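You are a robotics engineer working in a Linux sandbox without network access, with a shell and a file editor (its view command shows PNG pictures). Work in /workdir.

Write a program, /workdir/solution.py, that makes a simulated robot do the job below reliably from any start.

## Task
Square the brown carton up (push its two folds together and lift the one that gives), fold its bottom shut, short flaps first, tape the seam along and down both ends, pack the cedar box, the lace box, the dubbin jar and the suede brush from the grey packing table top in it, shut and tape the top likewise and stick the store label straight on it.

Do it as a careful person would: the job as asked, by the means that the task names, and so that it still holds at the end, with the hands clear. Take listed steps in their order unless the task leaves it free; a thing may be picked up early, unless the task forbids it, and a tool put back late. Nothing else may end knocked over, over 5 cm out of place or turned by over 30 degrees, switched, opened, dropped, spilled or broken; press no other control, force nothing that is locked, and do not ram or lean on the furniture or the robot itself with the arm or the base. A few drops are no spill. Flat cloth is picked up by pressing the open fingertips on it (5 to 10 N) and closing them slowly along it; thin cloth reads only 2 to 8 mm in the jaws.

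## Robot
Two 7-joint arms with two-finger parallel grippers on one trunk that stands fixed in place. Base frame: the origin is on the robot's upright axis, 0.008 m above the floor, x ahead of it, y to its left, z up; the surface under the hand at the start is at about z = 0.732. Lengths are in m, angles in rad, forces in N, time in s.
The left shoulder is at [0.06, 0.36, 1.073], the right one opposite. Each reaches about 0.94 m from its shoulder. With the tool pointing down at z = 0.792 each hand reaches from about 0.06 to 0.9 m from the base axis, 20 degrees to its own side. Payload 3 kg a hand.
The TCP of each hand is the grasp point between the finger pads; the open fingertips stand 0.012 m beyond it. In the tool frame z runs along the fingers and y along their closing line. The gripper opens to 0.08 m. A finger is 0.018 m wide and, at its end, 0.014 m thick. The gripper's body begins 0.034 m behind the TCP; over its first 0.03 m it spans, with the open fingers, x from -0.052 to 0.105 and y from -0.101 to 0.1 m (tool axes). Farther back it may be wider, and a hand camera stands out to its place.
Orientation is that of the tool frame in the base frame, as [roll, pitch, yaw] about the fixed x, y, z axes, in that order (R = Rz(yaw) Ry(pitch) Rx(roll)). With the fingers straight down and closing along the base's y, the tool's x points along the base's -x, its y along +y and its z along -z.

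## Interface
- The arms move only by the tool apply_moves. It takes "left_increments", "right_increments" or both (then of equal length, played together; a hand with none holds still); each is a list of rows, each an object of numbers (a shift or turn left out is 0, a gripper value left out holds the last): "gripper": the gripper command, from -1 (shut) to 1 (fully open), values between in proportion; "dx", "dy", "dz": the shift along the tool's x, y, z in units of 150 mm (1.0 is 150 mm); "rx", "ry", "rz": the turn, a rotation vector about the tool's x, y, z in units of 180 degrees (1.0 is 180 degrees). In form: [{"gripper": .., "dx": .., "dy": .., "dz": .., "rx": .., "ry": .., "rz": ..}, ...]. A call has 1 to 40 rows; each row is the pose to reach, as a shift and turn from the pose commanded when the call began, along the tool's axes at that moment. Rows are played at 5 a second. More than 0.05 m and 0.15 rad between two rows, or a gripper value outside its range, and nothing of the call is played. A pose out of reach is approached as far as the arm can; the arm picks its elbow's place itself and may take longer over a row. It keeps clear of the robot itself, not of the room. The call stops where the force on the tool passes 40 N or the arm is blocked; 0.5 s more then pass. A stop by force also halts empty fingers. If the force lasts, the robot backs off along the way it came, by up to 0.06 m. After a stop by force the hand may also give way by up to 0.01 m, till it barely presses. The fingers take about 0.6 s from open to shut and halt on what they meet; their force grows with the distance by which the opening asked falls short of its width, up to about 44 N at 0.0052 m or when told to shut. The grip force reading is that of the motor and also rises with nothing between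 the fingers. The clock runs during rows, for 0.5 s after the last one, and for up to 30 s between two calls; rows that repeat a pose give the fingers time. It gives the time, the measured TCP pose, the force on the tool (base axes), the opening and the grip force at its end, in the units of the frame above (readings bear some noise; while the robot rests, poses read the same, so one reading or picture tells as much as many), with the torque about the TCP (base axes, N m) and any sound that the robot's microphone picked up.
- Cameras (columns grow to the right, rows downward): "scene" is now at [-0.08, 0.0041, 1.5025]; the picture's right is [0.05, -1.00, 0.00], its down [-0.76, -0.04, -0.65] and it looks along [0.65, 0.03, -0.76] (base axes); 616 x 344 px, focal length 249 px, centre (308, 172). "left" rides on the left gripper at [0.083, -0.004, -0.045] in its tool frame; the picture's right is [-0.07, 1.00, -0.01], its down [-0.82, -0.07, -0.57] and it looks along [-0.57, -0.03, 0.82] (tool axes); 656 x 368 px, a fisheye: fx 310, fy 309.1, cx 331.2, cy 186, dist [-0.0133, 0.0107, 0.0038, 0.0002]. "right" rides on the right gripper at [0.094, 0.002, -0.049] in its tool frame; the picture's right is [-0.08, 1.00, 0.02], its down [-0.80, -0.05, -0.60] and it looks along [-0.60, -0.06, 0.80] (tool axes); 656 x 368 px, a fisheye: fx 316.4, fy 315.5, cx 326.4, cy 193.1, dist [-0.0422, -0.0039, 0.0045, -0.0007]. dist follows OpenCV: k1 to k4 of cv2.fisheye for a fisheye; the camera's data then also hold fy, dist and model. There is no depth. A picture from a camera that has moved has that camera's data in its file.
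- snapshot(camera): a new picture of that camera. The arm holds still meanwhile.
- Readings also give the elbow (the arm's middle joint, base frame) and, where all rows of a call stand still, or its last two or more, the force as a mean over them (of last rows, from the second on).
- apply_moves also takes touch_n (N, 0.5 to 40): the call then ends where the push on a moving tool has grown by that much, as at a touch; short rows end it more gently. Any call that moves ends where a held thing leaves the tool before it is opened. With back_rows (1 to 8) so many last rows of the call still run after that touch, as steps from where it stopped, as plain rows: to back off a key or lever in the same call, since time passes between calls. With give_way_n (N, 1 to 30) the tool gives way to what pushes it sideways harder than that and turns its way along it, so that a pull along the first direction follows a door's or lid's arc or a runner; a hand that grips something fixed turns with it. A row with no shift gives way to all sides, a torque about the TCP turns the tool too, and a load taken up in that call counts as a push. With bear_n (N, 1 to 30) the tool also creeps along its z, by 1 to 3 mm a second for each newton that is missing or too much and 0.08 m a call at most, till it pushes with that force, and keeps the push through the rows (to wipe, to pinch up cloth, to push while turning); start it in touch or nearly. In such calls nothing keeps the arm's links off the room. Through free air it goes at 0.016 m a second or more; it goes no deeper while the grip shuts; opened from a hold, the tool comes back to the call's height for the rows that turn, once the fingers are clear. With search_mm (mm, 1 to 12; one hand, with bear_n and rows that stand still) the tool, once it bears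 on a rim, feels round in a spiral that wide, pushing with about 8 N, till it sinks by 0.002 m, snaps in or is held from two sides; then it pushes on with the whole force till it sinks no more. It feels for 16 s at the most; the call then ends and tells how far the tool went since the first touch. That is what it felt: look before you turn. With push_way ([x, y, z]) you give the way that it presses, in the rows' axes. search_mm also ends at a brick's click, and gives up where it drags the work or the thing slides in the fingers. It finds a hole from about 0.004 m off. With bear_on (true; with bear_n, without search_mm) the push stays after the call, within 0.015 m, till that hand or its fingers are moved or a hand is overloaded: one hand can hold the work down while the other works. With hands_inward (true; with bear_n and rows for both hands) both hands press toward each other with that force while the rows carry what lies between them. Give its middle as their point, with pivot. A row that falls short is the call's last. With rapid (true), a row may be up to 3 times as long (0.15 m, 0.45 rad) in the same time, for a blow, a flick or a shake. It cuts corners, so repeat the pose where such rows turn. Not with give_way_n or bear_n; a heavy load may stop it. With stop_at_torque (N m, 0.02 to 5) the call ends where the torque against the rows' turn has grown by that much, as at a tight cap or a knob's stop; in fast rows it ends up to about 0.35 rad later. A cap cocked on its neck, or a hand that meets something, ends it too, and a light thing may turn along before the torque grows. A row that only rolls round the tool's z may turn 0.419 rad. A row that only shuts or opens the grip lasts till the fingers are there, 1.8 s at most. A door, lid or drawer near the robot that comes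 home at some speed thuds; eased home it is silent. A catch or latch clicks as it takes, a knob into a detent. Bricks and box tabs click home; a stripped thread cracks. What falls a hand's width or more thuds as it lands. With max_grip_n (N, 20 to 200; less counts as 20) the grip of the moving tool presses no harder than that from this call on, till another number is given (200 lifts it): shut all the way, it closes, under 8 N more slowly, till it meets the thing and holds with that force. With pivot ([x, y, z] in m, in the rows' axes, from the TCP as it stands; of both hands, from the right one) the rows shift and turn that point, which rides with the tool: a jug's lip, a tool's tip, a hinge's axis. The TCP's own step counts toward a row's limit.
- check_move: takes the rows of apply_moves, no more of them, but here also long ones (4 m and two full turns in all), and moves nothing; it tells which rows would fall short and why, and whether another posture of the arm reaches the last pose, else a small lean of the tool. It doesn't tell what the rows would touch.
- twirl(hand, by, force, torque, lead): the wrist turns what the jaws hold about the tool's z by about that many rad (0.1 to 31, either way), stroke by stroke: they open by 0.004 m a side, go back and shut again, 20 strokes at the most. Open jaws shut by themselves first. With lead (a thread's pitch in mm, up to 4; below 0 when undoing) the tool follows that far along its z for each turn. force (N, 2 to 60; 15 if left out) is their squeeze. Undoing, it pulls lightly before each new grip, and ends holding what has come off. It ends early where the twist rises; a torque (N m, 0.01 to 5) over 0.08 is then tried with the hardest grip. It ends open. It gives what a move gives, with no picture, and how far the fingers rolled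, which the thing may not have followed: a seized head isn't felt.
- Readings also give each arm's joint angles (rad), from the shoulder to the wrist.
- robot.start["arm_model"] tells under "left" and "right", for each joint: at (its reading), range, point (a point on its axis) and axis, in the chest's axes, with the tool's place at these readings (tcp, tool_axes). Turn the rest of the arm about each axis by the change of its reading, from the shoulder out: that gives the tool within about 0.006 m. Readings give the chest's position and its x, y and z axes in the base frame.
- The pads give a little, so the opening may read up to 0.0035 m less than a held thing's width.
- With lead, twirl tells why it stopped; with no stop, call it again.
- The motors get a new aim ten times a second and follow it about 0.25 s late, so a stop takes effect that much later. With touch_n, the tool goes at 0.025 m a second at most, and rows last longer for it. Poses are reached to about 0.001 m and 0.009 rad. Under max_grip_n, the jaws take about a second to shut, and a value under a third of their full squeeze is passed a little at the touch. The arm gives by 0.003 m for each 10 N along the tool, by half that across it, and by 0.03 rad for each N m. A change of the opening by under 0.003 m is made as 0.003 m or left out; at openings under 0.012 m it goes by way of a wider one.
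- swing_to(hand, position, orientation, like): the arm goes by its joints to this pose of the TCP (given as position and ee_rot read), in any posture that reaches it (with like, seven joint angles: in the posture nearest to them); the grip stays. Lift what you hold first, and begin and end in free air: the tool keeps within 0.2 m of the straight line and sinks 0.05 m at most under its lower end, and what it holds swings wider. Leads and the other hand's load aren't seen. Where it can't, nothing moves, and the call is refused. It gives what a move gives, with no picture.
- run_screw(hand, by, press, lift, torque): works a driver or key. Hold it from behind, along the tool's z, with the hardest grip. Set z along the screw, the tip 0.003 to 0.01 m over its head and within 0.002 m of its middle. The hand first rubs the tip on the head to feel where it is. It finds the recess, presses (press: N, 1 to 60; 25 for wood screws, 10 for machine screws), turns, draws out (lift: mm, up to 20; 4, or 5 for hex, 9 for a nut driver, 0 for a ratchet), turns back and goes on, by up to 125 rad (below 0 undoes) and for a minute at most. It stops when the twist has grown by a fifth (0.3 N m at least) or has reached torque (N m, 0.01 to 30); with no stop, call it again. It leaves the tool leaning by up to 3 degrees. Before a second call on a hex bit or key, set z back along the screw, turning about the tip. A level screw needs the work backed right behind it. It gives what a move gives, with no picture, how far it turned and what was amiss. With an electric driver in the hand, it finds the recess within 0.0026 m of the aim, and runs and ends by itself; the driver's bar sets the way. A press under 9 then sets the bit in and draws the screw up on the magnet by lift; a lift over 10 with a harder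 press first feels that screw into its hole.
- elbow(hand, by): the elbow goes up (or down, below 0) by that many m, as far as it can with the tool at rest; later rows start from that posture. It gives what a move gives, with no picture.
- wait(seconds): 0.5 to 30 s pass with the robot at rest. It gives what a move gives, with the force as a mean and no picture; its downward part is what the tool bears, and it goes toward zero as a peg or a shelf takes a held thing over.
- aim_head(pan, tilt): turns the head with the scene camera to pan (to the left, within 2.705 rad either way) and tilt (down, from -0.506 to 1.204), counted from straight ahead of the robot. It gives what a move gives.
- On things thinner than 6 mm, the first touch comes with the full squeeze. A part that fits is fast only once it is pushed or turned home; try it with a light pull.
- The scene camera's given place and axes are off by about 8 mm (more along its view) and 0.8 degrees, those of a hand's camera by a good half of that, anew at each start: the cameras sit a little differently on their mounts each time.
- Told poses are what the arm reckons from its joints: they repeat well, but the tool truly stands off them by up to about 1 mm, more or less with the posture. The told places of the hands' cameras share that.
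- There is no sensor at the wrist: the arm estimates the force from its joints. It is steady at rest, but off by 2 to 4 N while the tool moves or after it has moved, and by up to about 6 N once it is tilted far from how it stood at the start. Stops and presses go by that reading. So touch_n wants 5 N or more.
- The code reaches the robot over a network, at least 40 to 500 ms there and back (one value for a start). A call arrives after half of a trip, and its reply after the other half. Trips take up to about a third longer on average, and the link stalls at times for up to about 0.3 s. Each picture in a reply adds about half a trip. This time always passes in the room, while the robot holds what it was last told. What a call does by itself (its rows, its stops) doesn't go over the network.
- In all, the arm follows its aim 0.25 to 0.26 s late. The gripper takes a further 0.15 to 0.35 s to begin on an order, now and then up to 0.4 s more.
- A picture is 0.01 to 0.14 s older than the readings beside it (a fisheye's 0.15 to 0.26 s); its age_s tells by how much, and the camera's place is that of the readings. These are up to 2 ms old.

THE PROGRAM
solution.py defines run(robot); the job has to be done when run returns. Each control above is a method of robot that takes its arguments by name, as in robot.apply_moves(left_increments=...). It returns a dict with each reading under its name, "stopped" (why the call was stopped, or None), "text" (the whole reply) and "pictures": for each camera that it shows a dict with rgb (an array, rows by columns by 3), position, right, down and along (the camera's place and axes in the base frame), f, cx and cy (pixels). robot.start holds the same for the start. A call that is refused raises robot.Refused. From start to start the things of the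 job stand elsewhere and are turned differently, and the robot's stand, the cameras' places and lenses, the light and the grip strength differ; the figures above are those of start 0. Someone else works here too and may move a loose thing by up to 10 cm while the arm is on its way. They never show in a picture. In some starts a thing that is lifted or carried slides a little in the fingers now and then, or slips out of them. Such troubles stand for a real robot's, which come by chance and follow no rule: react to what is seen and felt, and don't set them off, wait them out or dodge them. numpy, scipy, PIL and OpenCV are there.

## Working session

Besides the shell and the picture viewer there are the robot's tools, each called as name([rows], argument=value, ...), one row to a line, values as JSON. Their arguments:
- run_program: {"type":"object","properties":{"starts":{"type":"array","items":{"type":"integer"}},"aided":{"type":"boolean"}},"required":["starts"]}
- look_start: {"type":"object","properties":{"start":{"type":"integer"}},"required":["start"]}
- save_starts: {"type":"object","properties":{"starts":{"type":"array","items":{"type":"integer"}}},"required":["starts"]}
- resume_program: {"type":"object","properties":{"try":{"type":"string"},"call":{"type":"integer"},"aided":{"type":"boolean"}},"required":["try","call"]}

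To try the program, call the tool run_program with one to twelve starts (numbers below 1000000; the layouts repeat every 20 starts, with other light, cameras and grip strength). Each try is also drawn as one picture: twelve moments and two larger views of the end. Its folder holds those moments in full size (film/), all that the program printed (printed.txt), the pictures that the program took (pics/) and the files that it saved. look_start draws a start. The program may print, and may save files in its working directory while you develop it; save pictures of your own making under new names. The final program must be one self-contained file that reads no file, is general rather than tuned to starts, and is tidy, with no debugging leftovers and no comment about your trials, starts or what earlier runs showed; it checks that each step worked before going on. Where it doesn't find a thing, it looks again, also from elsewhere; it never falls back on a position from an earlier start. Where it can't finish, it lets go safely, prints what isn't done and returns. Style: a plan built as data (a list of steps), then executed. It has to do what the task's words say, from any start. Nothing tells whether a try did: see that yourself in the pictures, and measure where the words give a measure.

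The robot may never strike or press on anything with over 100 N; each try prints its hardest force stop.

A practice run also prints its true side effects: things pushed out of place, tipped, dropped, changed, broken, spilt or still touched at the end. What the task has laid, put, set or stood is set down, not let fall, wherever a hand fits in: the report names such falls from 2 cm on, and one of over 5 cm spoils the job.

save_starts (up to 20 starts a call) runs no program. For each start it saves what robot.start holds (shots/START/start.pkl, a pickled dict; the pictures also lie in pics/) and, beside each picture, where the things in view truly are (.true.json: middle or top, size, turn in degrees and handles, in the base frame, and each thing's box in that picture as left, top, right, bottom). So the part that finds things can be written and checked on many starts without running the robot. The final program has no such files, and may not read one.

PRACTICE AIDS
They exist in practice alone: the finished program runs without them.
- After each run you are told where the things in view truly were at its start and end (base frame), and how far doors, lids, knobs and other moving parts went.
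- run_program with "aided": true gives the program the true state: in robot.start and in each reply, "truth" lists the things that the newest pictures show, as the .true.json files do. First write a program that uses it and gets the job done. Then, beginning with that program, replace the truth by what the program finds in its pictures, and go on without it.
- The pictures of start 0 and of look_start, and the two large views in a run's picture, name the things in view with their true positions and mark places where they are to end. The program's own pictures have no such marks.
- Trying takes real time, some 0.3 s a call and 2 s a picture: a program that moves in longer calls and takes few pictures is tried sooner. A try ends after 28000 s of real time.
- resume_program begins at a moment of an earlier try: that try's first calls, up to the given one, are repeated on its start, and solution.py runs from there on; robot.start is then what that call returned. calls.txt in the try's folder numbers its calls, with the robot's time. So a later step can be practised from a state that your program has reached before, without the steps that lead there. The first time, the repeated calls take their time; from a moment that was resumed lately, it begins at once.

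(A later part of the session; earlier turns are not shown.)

run_program(starts=[111,112,114,117,118,107], aided=true)

```text
start 111: the program ran to its end; ended at 418 s after 264 calls; force stops 0; side effects: none; picture: runs/083_start111/film.png
truly, at the start (base frame, m): brown carton middle [0.45, 0.145, 0.746], turned -98.0 degrees; cedar box middle [0.512, 0.431, 0.762], turned -165.0 degrees; brown carton inside top [0.406, 0.151, 0.823], turned -98.0 degrees; lace box middle [0.611, 0.337, 0.757], turned 40.0 degrees; dubbin jar middle [0.468, 0.33, 0.767], turned -58.0 degrees; suede brush middle [0.721, 0.472, 0.76], turned -84.0 degrees; store label middle [0.523, -0.374, 0.819], turned -116.0 degrees; brown carton back top flap middle [0.518, -0.016, 0.755], turned to 0.0 degrees (shut 90.0, open 0.0); brown carton back wall middle [0.43, -0.004, 0.755], turned to 178.0 degrees (shut 90.0, open 0.0); brown carton back bottom flap middle [0.342, 0.009, 0.755], turned to 0.0 degrees (shut 90.0, open 0.0); brown carton front top flap middle [0.538, 0.132, 0.746], turned to 0.0 degrees (shut 90.0, open 0.0); brown carton left top flap middle [0.539, 0.168, 0.753], turned to 0.0 degrees (shut 90.0, open 0.0); brown carton left wall middle [0.455, 0.18, 0.753], turned to 2.0 degrees (shut 90.0, open 0.0); brown carton front bottom flap middle [0.363, 0.157, 0.746], turned to 0.0 degrees (shut 90.0, open 0.0); brown carton left bottom flap middle [0.371, 0.191, 0.753], turned to 0.0 degrees (shut 90.0, open 0.0); red tape gun middle [0.551, -0.207, 0.773], turned -17.0 degrees
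truly, at the end (base frame, m): brown carton middle [0.604, -0.01, 0.871], turned 8.0 degrees; cedar box middle [0.512, 0.431, 0.762], turned -165.0 degrees; brown carton inside top [0.593, 0.066, 0.915], turned 8.0 degrees; lace box middle [0.537, 0.535, 0.757], turned 30.0 degrees; dubbin jar middle [0.468, 0.33, 0.767], turned -58.0 degrees; suede brush middle [0.659, 0.483, 0.76], turned -87.0 degrees; store label middle [0.523, -0.374, 0.819], turned -116.0 degrees; brown carton left bottom flap middle [0.523, 0.054, 0.918], turned to 89.9 degrees (shut 90.0, open 0.0); brown carton front bottom flap middle [0.598, 0.027, 0.921], turned to 90.3 degrees (shut 90.0, open 0.0); brown carton back bottom flap middle [0.594, 0.105, 0.921], turned to 90.2 degrees (shut 90.0, open 0.0); brown carton left wall middle [0.485, 0.05, 0.871], turned to 87.4 degrees (shut 90.0, open 0.0); brown carton back wall middle [0.588, 0.143, 0.871], turned to 92.6 degrees (shut 90.0, open 0.0); brown carton right wall middle [0.707, 0.082, 0.871], turned to 87.4 degrees (shut 90.0, open 0.0); brown carton left top flap middle [0.485, 0.05, 0.786], turned to -0.0 degrees (shut 90.0, open 0.0); red tape gun middle [0.506, -0.23, 0.773], turned -11.0 degrees; brown carton front top flap middle [0.604, -0.009, 0.782], turned to 1.6 degrees (shut 90.0, open 0.0)
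truly, parts that move: brown carton back top flap turns from 90 (shut) to 0 (open) degrees: 0 at the start, -0.7 to 0.9 on the way, -0.7 at the end; brown carton back wall turns from 90 (shut) to 0 (open) degrees: 178 at the start, 53 to 178 on the way, 92.6 at the end; brown carton back bottom flap turns from 90 (shut) to 0 (open) degrees: 0 at the start, -1.9 to 90.3 on the way, 90.2 at the end; brown carton front top flap turns from 90 (shut) to 0 (open) degrees: 0 at the start, 0 to 6.9 on the way, 1.6 at the end; brown carton left top flap turns from 90 (shut) to 0 (open) degrees: 0 at the start, 0 to 0 on the way, -0 at the end; brown carton left wall turns from 90 (shut) to 0 (open) degrees: 2 at the start, 2 to 127 on the way, 87.4 at the end; brown carton front bottom flap turns from 90 (shut) to 0 (open) degrees: 0 at the start, -2.4 to 90.3 on the way, 90.3 at the end; brown carton left bottom flap turns from 90 (shut) to 0 (open) degrees: 0 at the start, 0 to 98.6 on the way, 89.9 at the end
Trying to make room on the table: the hand has no room at the lace box
Trying to make room on the table: the hand has no room at the lace box
Trying to tape the bottom: the right hand is empty
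Trying to tape the bottom: the roller does not bear on the carton
Trying to tape the bottom: the right hand is empty
Not done: tape the bottom; turn the carton over; bend the long top flaps out; pack the suede brush; pack the cedar box; pack the lace box; pack the dubbin jar; fold the short top flaps; fold the long top flaps; tape the top; stick the label on; take the hands away

start 112: the program ran to its end; ended at 497 s after 238 calls; force stops 0; side effects: none; picture: runs/083_start112/film.png
truly, at the start (base frame, m): brown carton middle [0.72, 0.135, 0.744], turned -95.0 degrees; cedar box middle [0.682, 0.476, 0.76], turned 164.0 degrees; brown carton inside top [0.675, 0.138, 0.82], turned -95.0 degrees; lace box middle [0.671, 0.33, 0.755], turned -168.0 degrees; dubbin jar middle [0.519, 0.325, 0.764], turned 5.0 degrees; suede brush middle [0.545, 0.449, 0.758], turned -54.0 degrees; store label middle [0.863, -0.385, 0.817], turned -73.0 degrees; brown carton back bottom flap middle [0.619, -0.007, 0.753], turned to 0.0 degrees (shut 90.0, open 0.0); brown carton back wall middle [0.707, -0.015, 0.753], turned to 178.0 degrees (shut 90.0, open 0.0); brown carton front bottom flap middle [0.631, 0.142, 0.744], turned to 0.0 degrees (shut 90.0, open 0.0); brown carton left bottom flap middle [0.638, 0.177, 0.75], turned to 0.0 degrees (shut 90.0, open 0.0); brown carton back top flap middle [0.796, -0.022, 0.753], turned to 0.0 degrees (shut 90.0, open 0.0); brown carton left wall middle [0.722, 0.17, 0.75], turned to 2.0 degrees (shut 90.0, open 0.0)
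truly, at the end (base frame, m): brown carton middle [0.66, -0.028, 0.868], turned 18.0 degrees; cedar box middle [0.682, 0.476, 0.76], turned 164.0 degrees; brown carton inside top [0.636, 0.045, 0.913], turned 18.0 degrees; lace box middle [0.679, 0.332, 0.755], turned -137.0 degrees; dubbin jar middle [0.519, 0.325, 0.764], turned 5.0 degrees; suede brush middle [0.545, 0.449, 0.758], turned -54.0 degrees; store label middle [0.863, -0.385, 0.817], turned -73.0 degrees; brown carton left bottom flap middle [0.57, 0.022, 0.915], turned to 90.0 degrees (shut 90.0, open 0.0); brown carton front bottom flap middle [0.648, 0.008, 0.919], turned to 90.3 degrees (shut 90.0, open 0.0); brown carton back bottom flap middle [0.631, 0.084, 0.919], turned to 90.3 degrees (shut 90.0, open 0.0); brown carton left wall middle [0.533, 0.012, 0.868], turned to 87.4 degrees (shut 90.0, open 0.0); brown carton right bottom flap middle [0.709, 0.07, 0.915], turned to 90.0 degrees (shut 90.0, open 0.0); brown carton back wall middle [0.619, 0.12, 0.868], turned to 92.6 degrees (shut 90.0, open 0.0); brown carton right wall middle [0.746, 0.081, 0.868], turned to 87.4 degrees (shut 90.0, open 0.0); brown carton left top flap middle [0.533, 0.012, 0.783], turned to 0.0 degrees (shut 90.0, open 0.0); brown carton front top flap middle [0.66, -0.027, 0.78], turned to 1.6 degrees (shut 90.0, open 0.0)
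truly, parts that move: brown carton back bottom flap turns from 90 (shut) to 0 (open) degrees: 0 at the start, -2 to 90.3 on the way, 90.3 at the end; brown carton back wall turns from 90 (shut) to 0 (open) degrees: 178 at the start, 52.8 to 178 on the way, 92.6 at the end; brown carton front bottom flap turns from 90 (shut) to 0 (open) degrees: 0 at the start, -2.3 to 90.3 on the way, 90.3 at the end; brown carton left bottom flap turns from 90 (shut) to 0 (open) degrees: 0 at the start, 0 to 97.9 on the way, 90 at the end; brown carton back top flap turns from 90 (shut) to 0 (open) degrees: 0 at the start, -0.7 to 1 on the way, -0.1 at the end; brown carton left wall turns from 90 (shut) to 0 (open) degrees: 2 at the start, 2 to 127.2 on the way, 87.4 at the end; brown carton right bottom flap turns from 90 (shut) to 0 (open) degrees: -0 at the start, -0 to 97.5 on the way, 90 at the end; brown carton left top flap turns from 90 (shut) to 0 (open) degrees: 0 at the start, 0 to 0 on the way, 0 at the end
Trying to tape the bottom: the roller does not bear on the carton
Trying to tape the bottom: out of reach
Trying to tape the bottom: out of reach
Not done: tape the bottom; turn the carton over; bend the long top flaps out; pack the suede brush; pack the cedar box; pack the lace box; pack the dubbin jar; fold the short top flaps; fold the long top flaps; tape the top; stick the label on; take the hands away

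start 114: the program ran to its end; ended at 298 s after 164 calls; force stops 0; side effects: none; picture: runs/083_start114/film.png
truly, at the start (base frame, m): brown carton middle [0.674, 0.003, 0.739], turned -76.0 degrees; cedar box middle [0.731, 0.35, 0.755], turned 171.0 degrees; brown carton inside top [0.631, -0.008, 0.815], turned -76.0 degrees; lace box middle [0.766, 0.243, 0.75], turned 123.0 degrees; dubbin jar middle [0.424, 0.098, 0.759], turned -125.0 degrees; suede brush middle [0.583, 0.23, 0.753], turned -171.0 degrees; store label middle [0.383, -0.528, 0.812], turned -118.0 degrees; brown carton back bottom flap middle [0.624, -0.164, 0.748], turned to 0.0 degrees (shut 90.0, open 0.0); red tape gun middle [0.549, -0.37, 0.766], turned -45.0 degrees; brown carton back wall middle [0.71, -0.142, 0.748], turned to 178.0 degrees (shut 90.0, open 0.0); brown carton front bottom flap middle [0.588, -0.018, 0.739], turned to 0.0 degrees (shut 90.0, open 0.0); brown carton left bottom flap middle [0.583, 0.017, 0.745], turned to 0.0 degrees (shut 90.0, open 0.0); brown carton back top flap middle [0.797, -0.121, 0.748], turned to 0.0 degrees (shut 90.0, open 0.0); brown carton left wall middle [0.666, 0.037, 0.745], turned to 2.0 degrees (shut 90.0, open 0.0); label feeder middle [0.417, -0.546, 0.774], turned -118.0 degrees; brown carton front top flap middle [0.76, 0.025, 0.739], turned to 0.0 degrees (shut 90.0, open 0.0)
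truly, at the end (base frame, m): brown carton middle [0.471, 0.07, 0.863], turned -85.0 degrees; cedar box middle [0.731, 0.35, 0.755], turned 171.0 degrees; lace box middle [0.453, 0.432, 0.75], turned 178.0 degrees; dubbin jar middle [0.412, -0.167, 0.759], turned -133.0 degrees; suede brush middle [0.451, 0.351, 0.753], turned 178.0 degrees; store label middle [0.383, -0.528, 0.812], turned -118.0 degrees; brown carton left bottom flap middle [0.54, 0.15, 0.928], turned to 62.5 degrees (shut 90.0, open 0.0); brown carton right bottom flap middle [0.556, -0.005, 0.927], turned to 63.6 degrees (shut 90.0, open 0.0); brown carton left wall middle [0.539, 0.184, 0.863], turned to 87.1 degrees (shut 90.0, open 0.0); brown carton right wall middle [0.558, -0.039, 0.863], turned to 87.1 degrees (shut 90.0, open 0.0); brown carton back bottom flap middle [0.625, 0.075, 0.952], turned to -0.2 degrees (shut 90.0, open 0.0); brown carton front bottom flap middle [0.471, 0.07, 0.952], turned to -0.2 degrees (shut 90.0, open 0.0); brown carton back wall middle [0.625, 0.075, 0.863], turned to 92.9 degrees (shut 90.0, open 0.0); brown carton left top flap middle [0.539, 0.184, 0.778], turned to 0.0 degrees (shut 90.0, open 0.0); brown carton right top flap middle [0.557, -0.039, 0.778], turned to -0.0 degrees (shut 90.0, open 0.0); red tape gun middle [0.549, -0.37, 0.766], turned -45.0 degrees
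truly, parts that move: brown carton back bottom flap turns from 90 (shut) to 0 (open) degrees: 0 at the start, -2 to 0.1 on the way, -0.2 at the end; brown carton back wall turns from 90 (shut) to 0 (open) degrees: 178 at the start, 53.2 to 178 on the way, 92.9 at the end; brown carton front bottom flap turns from 90 (shut) to 0 (open) degrees: 0 at the start, -0.2 to 0 on the way, -0.2 at the end; brown carton left bottom flap turns from 90 (shut) to 0 (open) degrees: 0 at the start, 0 to 62.5 on the way, 62.5 at the end; brown carton back top flap turns from 90 (shut) to 0 (open) degrees: 0 at the start, 0 to 1.1 on the way, 1.1 at the end; brown carton left wall turns from 90 (shut) to 0 (open) degrees: 2 at the start, 2 to 126.8 on the way, 87.1 at the end; brown carton front top flap turns from 90 (shut) to 0 (open) degrees: 0 at the start, 0 to 1 on the way, 0.7 at the end; brown carton right bottom flap turns from 90 (shut) to 0 (open) degrees: -0 at the start, -0 to 67.6 on the way, 63.6 at the end
Trying to fold the short bottom flaps: a short flap springs back too far
Trying to fold the short bottom flaps: a short flap springs back too far
Trying to fold the short bottom flaps: a short flap springs back too far
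Not done: fold the short bottom flaps; turn the seam toward the robot; fold the long bottom flaps; tape the bottom; turn the carton over; bend the long top flaps out; pack the suede brush; pack the cedar box; pack the lace box; pack the dubbin jar; fold the short top flaps; fold the long top flaps; tape the top; stick the label on; take the hands away

start 117: the program ran to its end; ended at 861 s after 467 calls; force stops 0; side effects: none; picture: runs/083_start117/film.png
truly, at the start (base frame, m): brown carton middle [0.483, 0.14, 0.742], turned -59.0 degrees; cedar box middle [0.546, 0.498, 0.758], turned 119.0 degrees; brown carton inside top [0.445, 0.117, 0.818], turned -59.0 degrees; lace box middle [0.603, 0.29, 0.753], turned -81.0 degrees; dubbin jar middle [0.378, 0.342, 0.762], turned -137.0 degrees; suede brush middle [0.295, 0.463, 0.756], turned -48.0 degrees; store label middle [0.609, -0.397, 0.815], turned -50.0 degrees; brown carton back bottom flap middle [0.483, -0.034, 0.751], turned to 0.0 degrees (shut 90.0, open 0.0); brown carton back wall middle [0.559, 0.011, 0.751], turned to 178.0 degrees (shut 90.0, open 0.0); red tape gun middle [0.541, -0.203, 0.769], turned 4.0 degrees; brown carton front bottom flap middle [0.406, 0.095, 0.742], turned to 0.0 degrees (shut 90.0, open 0.0); brown carton back top flap middle [0.636, 0.056, 0.751], turned to 0.0 degrees (shut 90.0, open 0.0); brown carton left bottom flap middle [0.392, 0.127, 0.748], turned to 0.0 degrees (shut 90.0, open 0.0); brown carton left top flap middle [0.538, 0.213, 0.748], turned to 0.0 degrees (shut 90.0, open 0.0); brown carton left wall middle [0.465, 0.17, 0.748], turned to 2.0 degrees (shut 90.0, open 0.0); brown carton front top flap middle [0.559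, 0.185, 0.742], turned to 0.0 degrees (shut 90.0, open 0.0)
truly, at the end (base frame, m): brown carton middle [0.496, 0.032, 0.792], turned 179.0 degrees; store label middle [0.491, 0.071, 0.845], turned -90.0 degrees
truly, parts that move: brown carton back bottom flap turns from 90 (shut) to 0 (open) degrees: 0 at the start, -1.9 to 90.3 on the way, 90 at the end; brown carton back wall turns from 90 (shut) to 0 (open) degrees: 178 at the start, 52.8 to 178 on the way, 92.5 at the end; brown carton front bottom flap turns from 90 (shut) to 0 (open) degrees: 0 at the start, -2.4 to 90.3 on the way, 90 at the end; brown carton back top flap turns from 90 (shut) to 0 (open) degrees: 0 at the start, -49.5 to 90.3 on the way, 90.3 at the end; brown carton left bottom flap turns from 90 (shut) to 0 (open) degrees: 0 at the start, 0 to 99.5 on the way, 89.7 at the end; brown carton left top flap turns from 90 (shut) to 0 (open) degrees: 0 at the start, 0 to 97.4 on the way, 90 at the end; brown carton left wall turns from 90 (shut) to 0 (open) degrees: 2 at the start, 2 to 127.2 on the way, 87.5 at the end; brown carton front top flap turns from 90 (shut) to 0 (open) degrees: 0 at the start, -49.6 to 90.3 on the way, 90.3 at the end
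Trying to fold the short bottom flaps: a short flap springs back too far
The carton is packed, taped and labelled.

start 118: the program ran to its end; ended at 205 s after 133 calls; force stops 1, the hardest at 41 N; side effects: kit carton back top is still touched; picture: runs/083_start118/film.png
truly, at the start (base frame, m): brown carton middle [0.603, 0.359, 0.734], turned -67.0 degrees; cedar box middle [0.501, 0.753, 0.75], turned 26.0 degrees; brown carton inside top [0.562, 0.342, 0.81], turned -67.0 degrees; lace box middle [0.61, 0.561, 0.745], turned -102.0 degrees; dubbin jar middle [0.422, 0.525, 0.754], turned -81.0 degrees; suede brush middle [0.36, 0.639, 0.748], turned 148.0 degrees; store label middle [0.725, -0.202, 0.807], turned -43.0 degrees; red tape gun middle [0.625, 0.023, 0.761], turned -8.0 degrees; brown carton back bottom flap middle [0.579, 0.187, 0.743], turned to 0.0 degrees (shut 90.0, open 0.0); brown carton back wall middle [0.661, 0.221, 0.743], turned to 178.0 degrees (shut 90.0, open 0.0); brown carton left bottom flap middle [0.511, 0.359, 0.74], turned to 0.0 degrees (shut 90.0, open 0.0); brown carton left wall middle [0.589, 0.392, 0.74], turned to 2.0 degrees (shut 90.0, open 0.0); brown carton front bottom flap middle [0.521, 0.325, 0.734], turned to 0.0 degrees (shut 90.0, open 0.0); brown carton back top flap middle [0.743, 0.255, 0.743], turned to 0.0 degrees (shut 90.0, open 0.0); brown carton left top flap middle [0.668, 0.424, 0.74], turned to 0.0 degrees (shut 90.0, open 0.0); brown carton front top flap middle [0.685, 0.394, 0.734], turned to 0.0 degrees (shut 90.0, open 0.0)
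truly, at the end (base frame, m): brown carton middle [0.242, 0.193, 0.183], turned -52.0 degrees; cedar box middle [0.501, 0.753, 0.75], turned 26.0 degrees; lace box middle [0.612, 0.583, 0.745], turned -108.0 degrees; dubbin jar middle [0.378, 0.534, 0.754], turned -102.0 degrees; suede brush middle [0.36, 0.639, 0.748], turned 148.0 degrees; store label middle [0.725, -0.202, 0.807], turned -43.0 degrees
truly, parts that move: brown carton back bottom flap turns from 90 (shut) to 0 (open) degrees: 0 at the start, -6.8 to 0.5 on the way, -1.3 at the end; brown carton back wall turns from 90 (shut) to 0 (open) degrees: 178 at the start, 52.6 to 178 on the way, 117.5 at the end; brown carton left bottom flap turns from 90 (shut) to 0 (open) degrees: 0 at the start, 0 to 0.4 on the way, 0.4 at the end; brown carton left wall turns from 90 (shut) to 0 (open) degrees: 2 at the start, 2 to 127.4 on the way, 62.5 at the end; brown carton front bottom flap turns from 90 (shut) to 0 (open) degrees: 0 at the start, 0 to 0.2 on the way, 0.1 at the end; brown carton back top flap turns from 90 (shut) to 0 (open) degrees: 0 at the start, -13.9 to 0.1 on the way, -7.6 at the end; brown carton left top flap turns from 90 (shut) to 0 (open) degrees: 0 at the start, 0 to 0 on the way, 0 at the end; brown carton front top flap turns from 90 (shut) to 0 (open) degrees: 0 at the start, 0 to 0 on the way, 0 at the end
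Trying to stand it bottom up: stopped in row 4 (right hand): the force on the tool passed its limit at 41 N (the readings are from after the stop); the commanded pose is now the measured one
Trying to stand it bottom up: the carton does not look as it should
Trying to stand it bottom up: the carton does not look as it should
Not done: stand it bottom up; fold the short bottom flaps; turn the seam toward the robot; fold the long bottom flaps; tape the bottom; turn the carton over; bend the long top flaps out; pack the suede brush; pack the cedar box; pack the lace box; pack the dubbin jar; fold the short top flaps; fold the long top flaps; tape the top; stick the label on; take the hands away

start 107: the program ran to its end; ended at 773 s after 448 calls; force stops 0; side effects: none; picture: runs/083_start107/film.png
truly, at the start (base frame, m): brown carton middle [0.619, 0.074, 0.738], turned -108.0 degrees; cedar box middle [0.618, 0.253, 0.754], turned -11.0 degrees; brown carton inside top [0.577, 0.088, 0.815], turned -108.0 degrees; lace box middle [0.812, 0.264, 0.749], turned 60.0 degrees; dubbin jar middle [0.523, 0.325, 0.758], turned -73.0 degrees; suede brush middle [0.61, 0.429, 0.752], turned 66.0 degrees; store label middle [0.693, -0.465, 0.811], turned -92.0 degrees; brown carton back wall middle [0.572, -0.069, 0.747], turned to 178.0 degrees (shut 90.0, open 0.0); brown carton back bottom flap middle [0.488, -0.041, 0.747], turned to 0.0 degrees (shut 90.0, open 0.0); brown carton back top flap middle [0.657, -0.096, 0.747], turned to 0.0 degrees (shut 90.0, open 0.0); brown carton front bottom flap middle [0.535, 0.102, 0.738], turned to 0.0 degrees (shut 90.0, open 0.0); brown carton left wall middle [0.63, 0.107, 0.744], turned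 to 2.0 degrees (shut 90.0, open 0.0); brown carton left bottom flap middle [0.549, 0.134, 0.744], turned to 0.0 degrees (shut 90.0, open 0.0); brown carton front top flap middle [0.703, 0.046, 0.738], turned to 0.0 degrees (shut 90.0, open 0.0); red tape gun middle [0.63, -0.315, 0.765], turned 35.0 degrees; brown carton left top flap middle [0.711, 0.081, 0.744], turned to 0.0 degrees (shut 90.0, open 0.0)
truly, at the end (base frame, m): brown carton middle [0.59, -0.037, 0.789], turned -177.0 degrees; store label middle [0.578, -0.001, 0.841], turned -87.0 degrees
truly, parts that move: brown carton back wall turns from 90 (shut) to 0 (open) degrees: 178 at the start, 52.6 to 178 on the way, 91.2 at the end; brown carton back bottom flap turns from 90 (shut) to 0 (open) degrees: 0 at the start, -2 to 90.3 on the way, 90.1 at the end; brown carton back top flap turns from 90 (shut) to 0 (open) degrees: 0 at the start, -51.7 to 90.3 on the way, 90.3 at the end; brown carton front bottom flap turns from 90 (shut) to 0 (open) degrees: 0 at the start, -2.4 to 90.3 on the way, 90 at the end; brown carton left wall turns from 90 (shut) to 0 (open) degrees: 2 at the start, 2 to 127.4 on the way, 88.8 at the end; brown carton left bottom flap turns from 90 (shut) to 0 (open) degrees: 0 at the start, 0 to 96.6 on the way, 89.8 at the end; brown carton front top flap turns from 90 (shut) to 0 (open) degrees: 0 at the start, -49.4 to 90.3 on the way, 90.3 at the end; brown carton left top flap turns from 90 (shut) to 0 (open) degrees: 0 at the start, 0 to 98.2 on the way, 90 at the end
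The carton is packed, taped and labelled.
```

```bash
cd /workdir && for s in 111 112 114 118; do echo == $s; grep -B3 '^FAIL' runs/083_start$s/log.txt | cut -c1-250 | head -24; done
```

```text
== 111
  #19 t35 L1336 l* [0.619 0.342 0.816] F[ 1 -1  1] w79.6 r [ 0.378 -0.47   1.149] F[ 1 -1  0] w79.9 
FIND lace box [  0.614   0.365 -48.079] [0.28 0.34] [43. -9.]
  #21 t37 L1336 l* [0.619 0.34  1.035] F[-3  0  0] w79.6 r [ 0.378 -0.47   1.149] F[2 1 0] w79.9 
FAIL Trouble('the hand has no room at the lace box') [1870, 1406, 1392, 1370, 1356, 1336, 1252, 1353, 66]
--
  #28 t46 L1336 l* [0.609 0.371 0.886] F[-2  0  0] w79.6 r [ 0.378 -0.47   1.15 ] F[1 1 0] w79.9 
FIND lace box [   0.571    0.375 -137.946] [0.84 0.6 ] [0. 1.]
  #30 t48 L1336 l* [0.609 0.371 1.034] F[-1 -1  2] w79.6 r [ 0.378 -0.47   1.15 ] F[ 2  0 -1] w79.9 
FAIL Trouble('the hand has no room at the lace box') [1870, 1406, 1392, 1370, 1356, 1336, 1252, 1353, 66]
--
  #175 t274 L1338 l [0.514 0.076 0.936] F[-1  2 14] w33.8 r* [ 0.499 -0.209  0.777] F[0 1 0] w50.0 
  #176 t276 L1339 l [0.514 0.076 0.936] F[-1  2 14] w33.8 r* [ 0.499 -0.209  0.777] F[0 0 0] w22.0 
  #177 t278 L1546 l [0.514 0.076 0.936] F[ 1  2 12] w33.8 r* [ 0.5   -0.21   0.873] F[ 2 -1  0] w3.6 stopped in row 9 (right hand): the held thing left the tool; the commanded pose is now the measured one
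FAIL Slipped('the right hand is empty') [1870, 1608, 1546, 348, 335, 382]
--
ROLL 35 [-109.346    0.626   -8.969] give [-2.275  0.626 -1.969] corr [10.93  0.    0.  ]
  #227 t362 L1591 l [0.623 0.069 0.936] F[-1 -1 16] w59.9 r* [0.334 0.068 1.051] F[-2  1 -4] w25.7 J2:0.13 
ROLL 35 [-104.563    0.985   -9.001] give [-2.563  0.985 -2.001] corr [15.999  0.     0.   ]
FAIL Trouble('the roller does not bear on the carton') [1870, 1610, 1591, 1575]
--
  #255 t409 L1338 l [0.534 0.057 0.936] F[-4  0 15] w34.9 r* [ 0.465 -0.233  0.777] F[1 0 1] w50.0 
  #256 t411 L1339 l [0.534 0.057 0.936] F[-4  0 15] w34.9 r* [ 0.464 -0.234  0.777] F[1 0 1] w22.0 
  #257 t413 L1546 l [0.534 0.057 0.936] F[-3  0 14] w34.9 r* [ 0.473 -0.235  0.847] F[0 0 0] w0.0 stopped in row 6 (right hand): the held thing left the tool; the commanded pose is now the measured one
FAIL Slipped('the right hand is empty') [1870, 1608, 1546, 348, 335, 382]
== 112
ROLL 35 [-114.412    0.801  -10.075] give [-4.082  0.801 -3.075] corr [7.671 0.    0.   ]
  #160 t323 L1591 l [0.649 0.059 0.933] F[-2 -1 16] w60.5 r* [0.356 0.031 1.048] F[-6  1 -5] w23.7 
ROLL 35 [-111.225    0.239  -10.139] give [-3.796  0.239 -3.139] corr [10.572  0.     0.   ]
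FAIL Trouble('the roller does not bear on the carton') [1870, 1610, 1591, 1575]
--
  #191 t392 L1546 l [0.579 0.027 0.934] F[-2 -2 13] w34.7 r* [ 0.649 -0.334  0.945] F[-2  1 -6] w22.1 
  #192 t393 L1609 l [0.579 0.027 0.934] F[-2  0 16] w34.7 r* [ 0.649 -0.333  1.044] F[-3  2 -7] w22.1 
  #193 t396 L1577 l [0.579 0.027 0.934] F[-2  0 14] w34.7 r* [ 0.806 -0.074  1.131] F[-2  2 -6] w22.1  right hand out of reach, approached as far as the arm can: row 9 (row 9: the arm is stretched; short by 0.029 m and 0.035 rad)
FAIL Blocked('out of reach') [1870, 1610, 1577, 348, 343]
--
  #224 t465 L1546 l [0.582 0.027 0.934] F[ 1  1 14] w34.6 r* [ 0.649 -0.331  0.944] F[-3  2 -6] w22.1 
  #225 t466 L1609 l [0.582 0.027 0.934] F[ 2  1 12] w34.6 r* [ 0.648 -0.331  1.045] F[-2  0 -5] w22.1 
  #226 t469 L1577 l [0.582 0.027 0.934] F[ 2 -1 13] w34.6 r* [ 0.805 -0.077  1.128] F[-3  0 -5] w22.1  right hand out of reach, approached as far as the arm can: row 9 (row 9: the arm is stretched; short by 0.037 m and 0.035 rad)
FAIL Blocked('out of reach') [1870, 1610, 1577, 348, 343]
== 114
  #123 t238 L1475 l* [0.53  0.243 1.031] F[ 0 -1  0] w0.0 r* [ 0.548 -0.091  1.031] F[-1  0 -4] w0.0 
  #124 t242 L1476 l* [0.547 0.307 1.067] F[-1 -1 -1] w79.8 r* [ 0.547 -0.153  1.067] F[ 0  2 -1] w79.8 
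CARTON on flaps [0.547 0.075] -86.0 86.8 [ 2  6 -1 19] agr 0.83 0.83 | true [0.548 0.074 0.863] yaw -86.0 tilt 90 bw=93 lbf=59 lw=87 rbf=68 rw=87
FAIL Trouble('a short flap springs back too far') [1870, 1476, 66]
--
  #139 t263 L1475 l* [0.529 0.241 1.031] F[ 0  0 -1] w0.0 r* [ 0.551 -0.093  1.031] F[ 1  1 -4] w0.0 
  #140 t267 L1476 l* [0.548 0.305 1.067] F[-1 -1 -2] w79.8 r* [ 0.547 -0.155  1.067] F[ 0  2 -1] w80.1 
CARTON on flaps [0.548 0.073] -85.7 87.0 [ 1 11  0 19] agr 0.82 0.84 | true [0.548 0.072 0.863] yaw -86.0 tilt 90 bw=93 lbf=62 lw=87 rbf=60 rw=87
FAIL Trouble('a short flap springs back too far') [1870, 1476, 66]
--
  #155 t289 L1475 l* [0.527 0.239 1.032] F[ 0 -1  0] w0.0 r* [ 0.552 -0.095  1.031] F[-2  0 -2] w0.0 
  #156 t293 L1476 l* [0.548 0.302 1.067] F[0 1 0] w80.1 r* [ 0.547 -0.157  1.067] F[-1  1 -3] w79.8 
CARTON on flaps [0.548 0.073] -84.9 86.8 [ 1 15 -1 19] agr 0.85 0.85 | true [0.548 0.073 0.863] yaw -85.0 tilt 90 bw=93 lbf=62 lw=87 rbf=64 rw=87
FAIL Trouble('a short flap springs back too far') [1870, 1476, 66]
== 118
  #82 t154 L1462 l [0.48 0.62 1.15] F[ 1 -1 -1] w79.8 r* [0.424 0.193 0.874] F[ 3 -3  0] w3.2 
  #83 t158 L1463 l [0.479 0.62  1.151] F[0 1 1] w79.8 r* [0.581 0.198 0.999] F[ 2  5 30] w3.5 
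  #84 t160 L1464 l [0.48 0.62 1.15] F[1 0 1] w79.8 r* [0.583 0.2   0.998] F[-2  2  1] w3.2 stopped in row 4 (right hand): the force on the tool passed its limit at 41 N (the readings are from after the stop); the commanded pose is now the me
FAIL Blocked('stopped in row 4 (right hand): the force on the tool passed its limit at 41 N (the readings are from after the stop); the commanded pose is now the measured one') [1870, 1464, 348, 343]
--
  #100 t178 L1455 l* [0.579 0.37  1.149] F[0 0 2] w79.8 r* [ 0.581 -0.37   1.15 ] F[-1  1 -1] w80.1 
  #104 t181 L1455 l* [0.5   0.2   1.149] F[-1  1  2] w79.8 r* [ 0.5  -0.2   1.15] F[-1  0  0] w80.1 
CARTON on flaps [0.359 0.032] -36.8 69.1 [-1  4 -8  1] agr 0.06 0.04 0.04 0.06 | true  yaw -52.0 tilt 135 
FAIL Trouble('the carton does not look as it should') [1870, 1455, 1841, 1277]
--
  #121 t197 L1455 l* [0.58 0.37 1.15] F[1 1 1] w79.8 r* [ 0.58 -0.37  1.15] F[-2  0  0] w80.1 
  #125 t200 L1455 l* [0.5   0.2   1.149] F[1 2 2] w79.8 r* [ 0.499 -0.2    1.15 ] F[0 0 1] w80.1 
CARTON on flaps [0.358 0.033] -36.5 69.2 [-2  3 -9 -1] agr 0.04 0.04 0.02 0.06 | true  yaw -52.0 tilt 135 
FAIL Trouble('the carton does not look as it should') [1870, 1455, 1841, 1277]
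```

View /workdir/runs/083_start107/film.png

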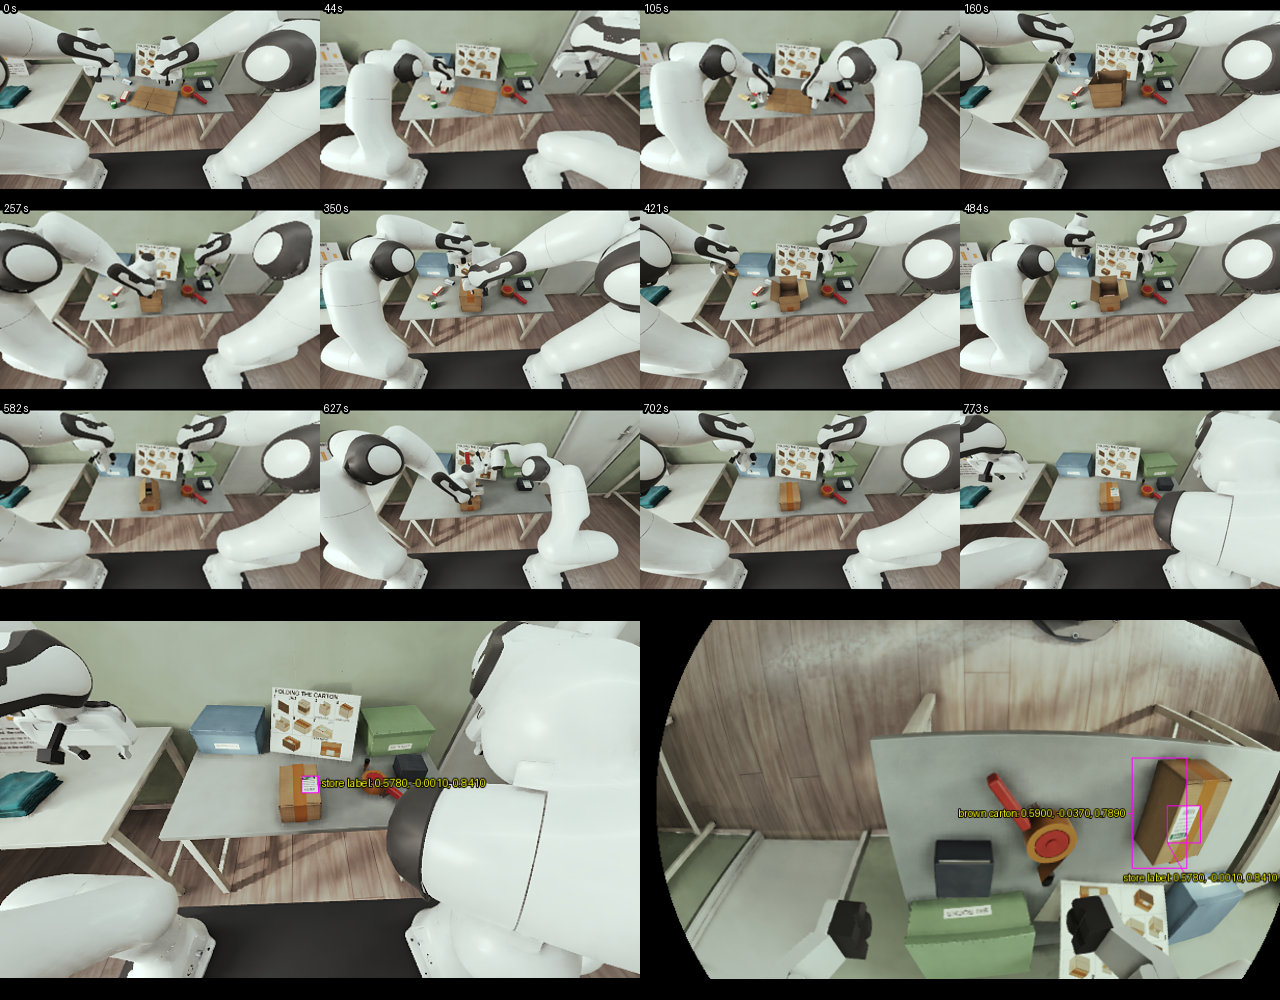

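```bash
cd /workdir && awk '/^STEP 8/{f++} f==1' runs/083_start112/log.txt | cut -c1-210 | head -60; echo; grep '^ROLL' runs/083_start107/log.txt runs/083_start117/log.txt | cut -d: -f2 | grep 'ROLL 35' | cut -c1-150
```

```text
STEP 8 tape the bottom @122
  #123 t243 L1602 l* [0.596 0.29  1.072] F[1 1 1] w80.0 r* [ 0.597 -0.169  1.072] F[1 0 1] w79.8 
CARTON on flaps [0.597 0.061] 5.9 88.3 [60 90 46 90] agr 0.84 0.70 | true [0.597 0.059 0.868] yaw 6.0 tilt 90 bbf=45 bw=92 fbf=53 lbf=89 lw=88 rbf=89 rw=88
  #127 t248 L1603 l* [0.534 0.054 1.034] F[ 1 -1  0] w80.0 r* [ 0.5   -0.369  1.15 ] F[1 0 2] w79.8 
  #128 t249 L1604 l* [0.534 0.053 0.994] F[1 0 1] w80.0 r [ 0.499 -0.369  1.151] F[1 0 2] w79.8 
  #129 t251 L1605 l* [0.535 0.054 0.943] F[0 0 7] w34.9 r [ 0.5   -0.369  1.151] F[1 0 1] w79.8 
  #130 t253 L1606 l* [0.535 0.053 0.935] F[ 0 -1 11] w34.4 r [ 0.499 -0.369  1.151] F[1 0 1] w79.8 
  #131 t255 L1607 l* [0.535 0.053 0.934] F[ 0  0 14] w34.4 r [ 0.499 -0.369  1.151] F[1 0 1] w79.8 
  #132 t258 L1336 l [0.535 0.053 0.934] F[-1  0 14] w34.6 r* [ 0.748 -0.273  0.975] F[ 0 -1  1] w79.8 
FIND tape gun [ 0.781 -0.235 30.326] [2.89 0.76] [-0. -0.]
  #134 t260 L1336 l [0.535 0.053 0.934] F[ 2  0 13] w34.6 r* [ 0.75  -0.273  0.875] F[ 1 -1  0] w79.8 
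FIND tape gun [ 0.78  -0.234 31.01 ] [2.81 0.58] [-1.  1.]
  #136 t263 L1337 l [0.535 0.053 0.934] F[ 2  0 14] w34.6 r* [ 0.749 -0.273  0.81 ] F[ 1 -1  2] w49.9 
  #137 t265 L1338 l [0.535 0.053 0.934] F[ 2  0 14] w34.6 r* [ 0.75  -0.272  0.776] F[ 1 -1  0] w49.9 
  #138 t267 L1339 l [0.535 0.053 0.934] F[ 2  0 13] w34.6 r* [ 0.749 -0.272  0.775] F[-1 -2  5] w22.1 
  #139 t276 L1546 l [0.535 0.053 0.934] F[ 1  1 14] w34.6 r* [ 0.657 -0.328  0.946] F[-2  2 -4] w22.1 
  #140 t278 L1546 l [0.535 0.053 0.934] F[ 2  0 13] w34.6 r* [ 0.647 -0.334  0.946] F[-2  1 -6] w22.1 
  #141 t280 L1609 l [0.535 0.053 0.934] F[ 1  0 13] w34.6 r* [ 0.646 -0.335  1.045] F[-2  0 -5] w22.1 
  #142 t284 L1577 l [0.535 0.053 0.934] F[ 1  0 14] w34.6 r* [ 0.782 -0.044  1.149] F[-4  2 -5] w22.1 
  #143 t286 L1578 l [0.535 0.053 0.934] F[ 0  1 14] w34.6 r* [0.763 0.074 1.054] F[-2  2 -6] w22.1 
ROLL 88 [140.565   0.01  -54.591] give [0.565 0.01  0.409] corr [0. 0. 0.]
GUN in hand [-0.047  0.018  0.004] tilt 89
  #146 t289 L1580 l [0.535 0.053 0.934] F[ 1  0 14] w34.6 r* [0.743 0.071 1.054] F[ 2  2 -7] w22.2 
ROLL 88 [123.797  -1.061 -55.222] give [ 5.797 -1.061 -0.222] corr [0. 0. 0.]
  #147 t293 L1581 l [0.535 0.053 0.934] F[ 1  1 13] w34.6 r* [0.73  0.071 1.122] F[-1  2  1] w22.1  heard: rip
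ROLL 88 [106.026   0.975  13.134] give [-0.474  0.975  2.634] corr [0. 0. 0.]
  #148 t295 L1582 l [0.535 0.053 0.934] F[-1  0 15] w34.6 r* [0.644 0.062 1.122] F[-1  2  6] w22.1  heard: rip, rip
ROLL 88 [20.081  1.845 13.127] give [0.081 1.845 4.627] corr [0. 0. 0.]
  #149 t297 L1583 l* [0.534 0.055 0.957] F[ 1 -1  0] w35.4 r [0.644 0.062 1.122] F[-1  2  8] w22.1 
  #150 t299 L1584 l* [0.513 0.253 1.007] F[ 1 -1 -1] w35.4 r [0.644 0.062 1.122] F[-1  0  8] w22.1 
  #151 t305 L1586 l [0.513 0.253 1.007] F[ 1 -1  1] w35.4 r* [0.368 0.032 1.072] F[-2  1  0] w22.6  heard: rip, rip, rip, rip, rip
ROLL 40 [-106.992   -0.061    6.819] give [ 2.508 -0.061  2.319] corr [0. 0. 0.]
  #152 t310 L1587 l* [0.649 0.058 0.958] F[0 0 1] w60.5 r [0.368 0.032 1.072] F[-3  1 -1] w22.6 
  #153 t312 L1588 l* [0.648 0.059 0.934] F[-1  0  3] w60.5 r [0.368 0.032 1.072] F[-2  1 -1] w22.6 
  #154 t314 L1589 l* [0.649 0.058 0.933] F[-4 -1 16] w60.5 r [0.367 0.032 1.072] F[-2  1 -1] w22.6 
  #155 t317 L1590 l [0.649 0.058 0.933] F[-4 -1 16] w60.5 r* [0.33  0.029 1.048] F[-2  1 -5] w22.1 
ROLL 35 [-134.345   -0.58    -6.991] give [-0.345 -0.58   0.009] corr [0. 0. 0.]
  #156 t319 L1591 l [0.649 0.059 0.933] F[-1 -2 15] w60.5 r* [0.345 0.031 1.047] F[-7  0 -5] w22.2  heard: rip
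ROLL 35 [-122.375    0.674  -10.705] give [-4.375  0.674 -3.705] corr [0. 0. 0.]
  #157 t320 L1591 l [0.649 0.059 0.933] F[-2 -1 16] w60.5 r* [0.347 0.031 1.048] F[-7  1 -6] w22.6 
ROLL 35 [-119.999    0.325  -10.205] give [-4.548  0.325 -3.205] corr [2.549 0.    0.   ]
  #158 t321 L1591 l [0.649 0.059 0.933] F[-2 -1 16] w60.5 r* [0.35  0.031 1.048] F[-8  1 -5] w22.9 
ROLL 35 [-117.293    0.245   -9.705] give [-4.184  0.245 -2.705] corr [4.892 0.    0.   ]
  #159 t322 L1591 l [0.649 0.059 0.933] F[-2 -1 16] w60.5 r* [0.352 0.032 1.048] F[-8  0 -5] w23.4  heard: rip
ROLL 35 [-114.412    0.801  -10.075] give [-4.082  0.801 -3.075] corr [7.671 0.    0.   ]
  #160 t323 L1591 l [0.649 0.059 0.933] F[-2 -1 16] w60.5 r* [0.356 0.031 1.048] F[-6  1 -5] w23.7 
ROLL 35 [-111.225    0.239  -10.139] give [-3.796  0.239 -3.139] corr [10.572  0.     0.   ]
FAIL Trouble('the roller does not bear on the carton') [1870, 1610, 1591, 1575]
GUN in hand [-0.049  0.013  0.005] tilt 89
  #164 t326 L0 l* [0.648 0.065 0.963] F[0 0 0] w60.5 r [0.358 0.032 1.048] F[-3  1 -5] w23.8 
  #165 t331 L1552 l [0.648 0.065 0.963] F[ 0 -1  0] w60.5 r* [ 0.647 -0.334  0.967] F[-2  1 -6] w22.1  heard: snap
  #166 t340 L1553 l [0.648 0.065 0.963] F[1 0 0] w60.5 r* [ 0.715 -0.293  0.869] F[ 0 -2 -2] w22.1 
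  #167 t343 L1553 l [0.648 0.065 0.963] F[ 1  0 -1] w60.5 r* [ 0.748 -0.274  0.783] F[ 1  1 -3] w22.1 
  #168 t345 L1554 l [0.648 0.065 0.963] F[ 0  0 -1] w60.5 r* [ 0.75  -0.272  0.776] F[ 0 -2  0] w22.1 
  #169 t346 L1555 l [0.648 0.065 0.963] F[ 0  0 -1] w60.5 r* [ 0.75  -0.272  0.775] F[ 1 -1  0] w49.9 
  #170 t349 L1556 l [0.648 0.065 0.964] F[0 0 1] w60.5 r* [ 0.75  -0.272  1.033] F[ 1 -1  2] w49.9 
  #171 t351 L0 l [0.648 0.065 0.963] F[0 0 0] w60.5 r* [ 0.75  -0.273  1.072] F[1 0 0] w49.9 
  #172 t352 L0 l* [0.647 0.065 1.027] F[ 2 -1  0] w60.5 r [ 0.75  -0.273  1.072] F[ 1 -1  0] w49.9 

ROLL 35 [-130.907   -0.087   -6.621] give [ 0.035 -0.087  0.379] corr [ 3.059 -0.     0.   ]
ROLL 35 [-120.765    0.686  -11.196] give [-5.824  0.686 -4.196] corr [ 3.059 -0.     0.   ]
ROLL 35 [-119.896    1.195  -53.634] give [-5.955  1.195 -3.634] corr [ 3.059 -0.     0.   ]
ROLL 35 [-131.851   -1.01    -6.894] give [ 0.597 -1.01   0.106] corr [ 1.553 -0.     0.   ]
ROLL 35 [-122.777    0.504  -11.237] give [-6.33   0.504 -4.237] corr [ 1.553 -0.     0.   ]
ROLL 35 [-121.565    0.305  -54.837] give [-6.118  0.305 -4.837] corr [ 1.553 -0.     0.   ]
ROLL 35 [-131.1      1.149   -6.498] give [-0.083  1.149  0.502] corr [2.983 0.    0.   ]
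ROLL 35 [-121.387    2.36   -10.329] give [-6.37   2.36  -3.329] corr [2.983 0.    0.   ]
ROLL 35 [-120.407    2.125  -53.369] give [-6.39   2.125 -3.369] corr [2.983 0.    0.   ]
ROLL 35 [-131.771   -0.373   -5.979] give [-1.14  -0.373  1.021] corr [3.369 0.    0.   ]
ROLL 35 [-122.233    0.735  -10.069] give [-7.601  0.735 -3.069] corr [3.369 0.    0.   ]
ROLL 35 [-120.555    0.524  -53.212] give [-6.924  0.524 -3.212] corr [3.369 0.    0.   ]
```

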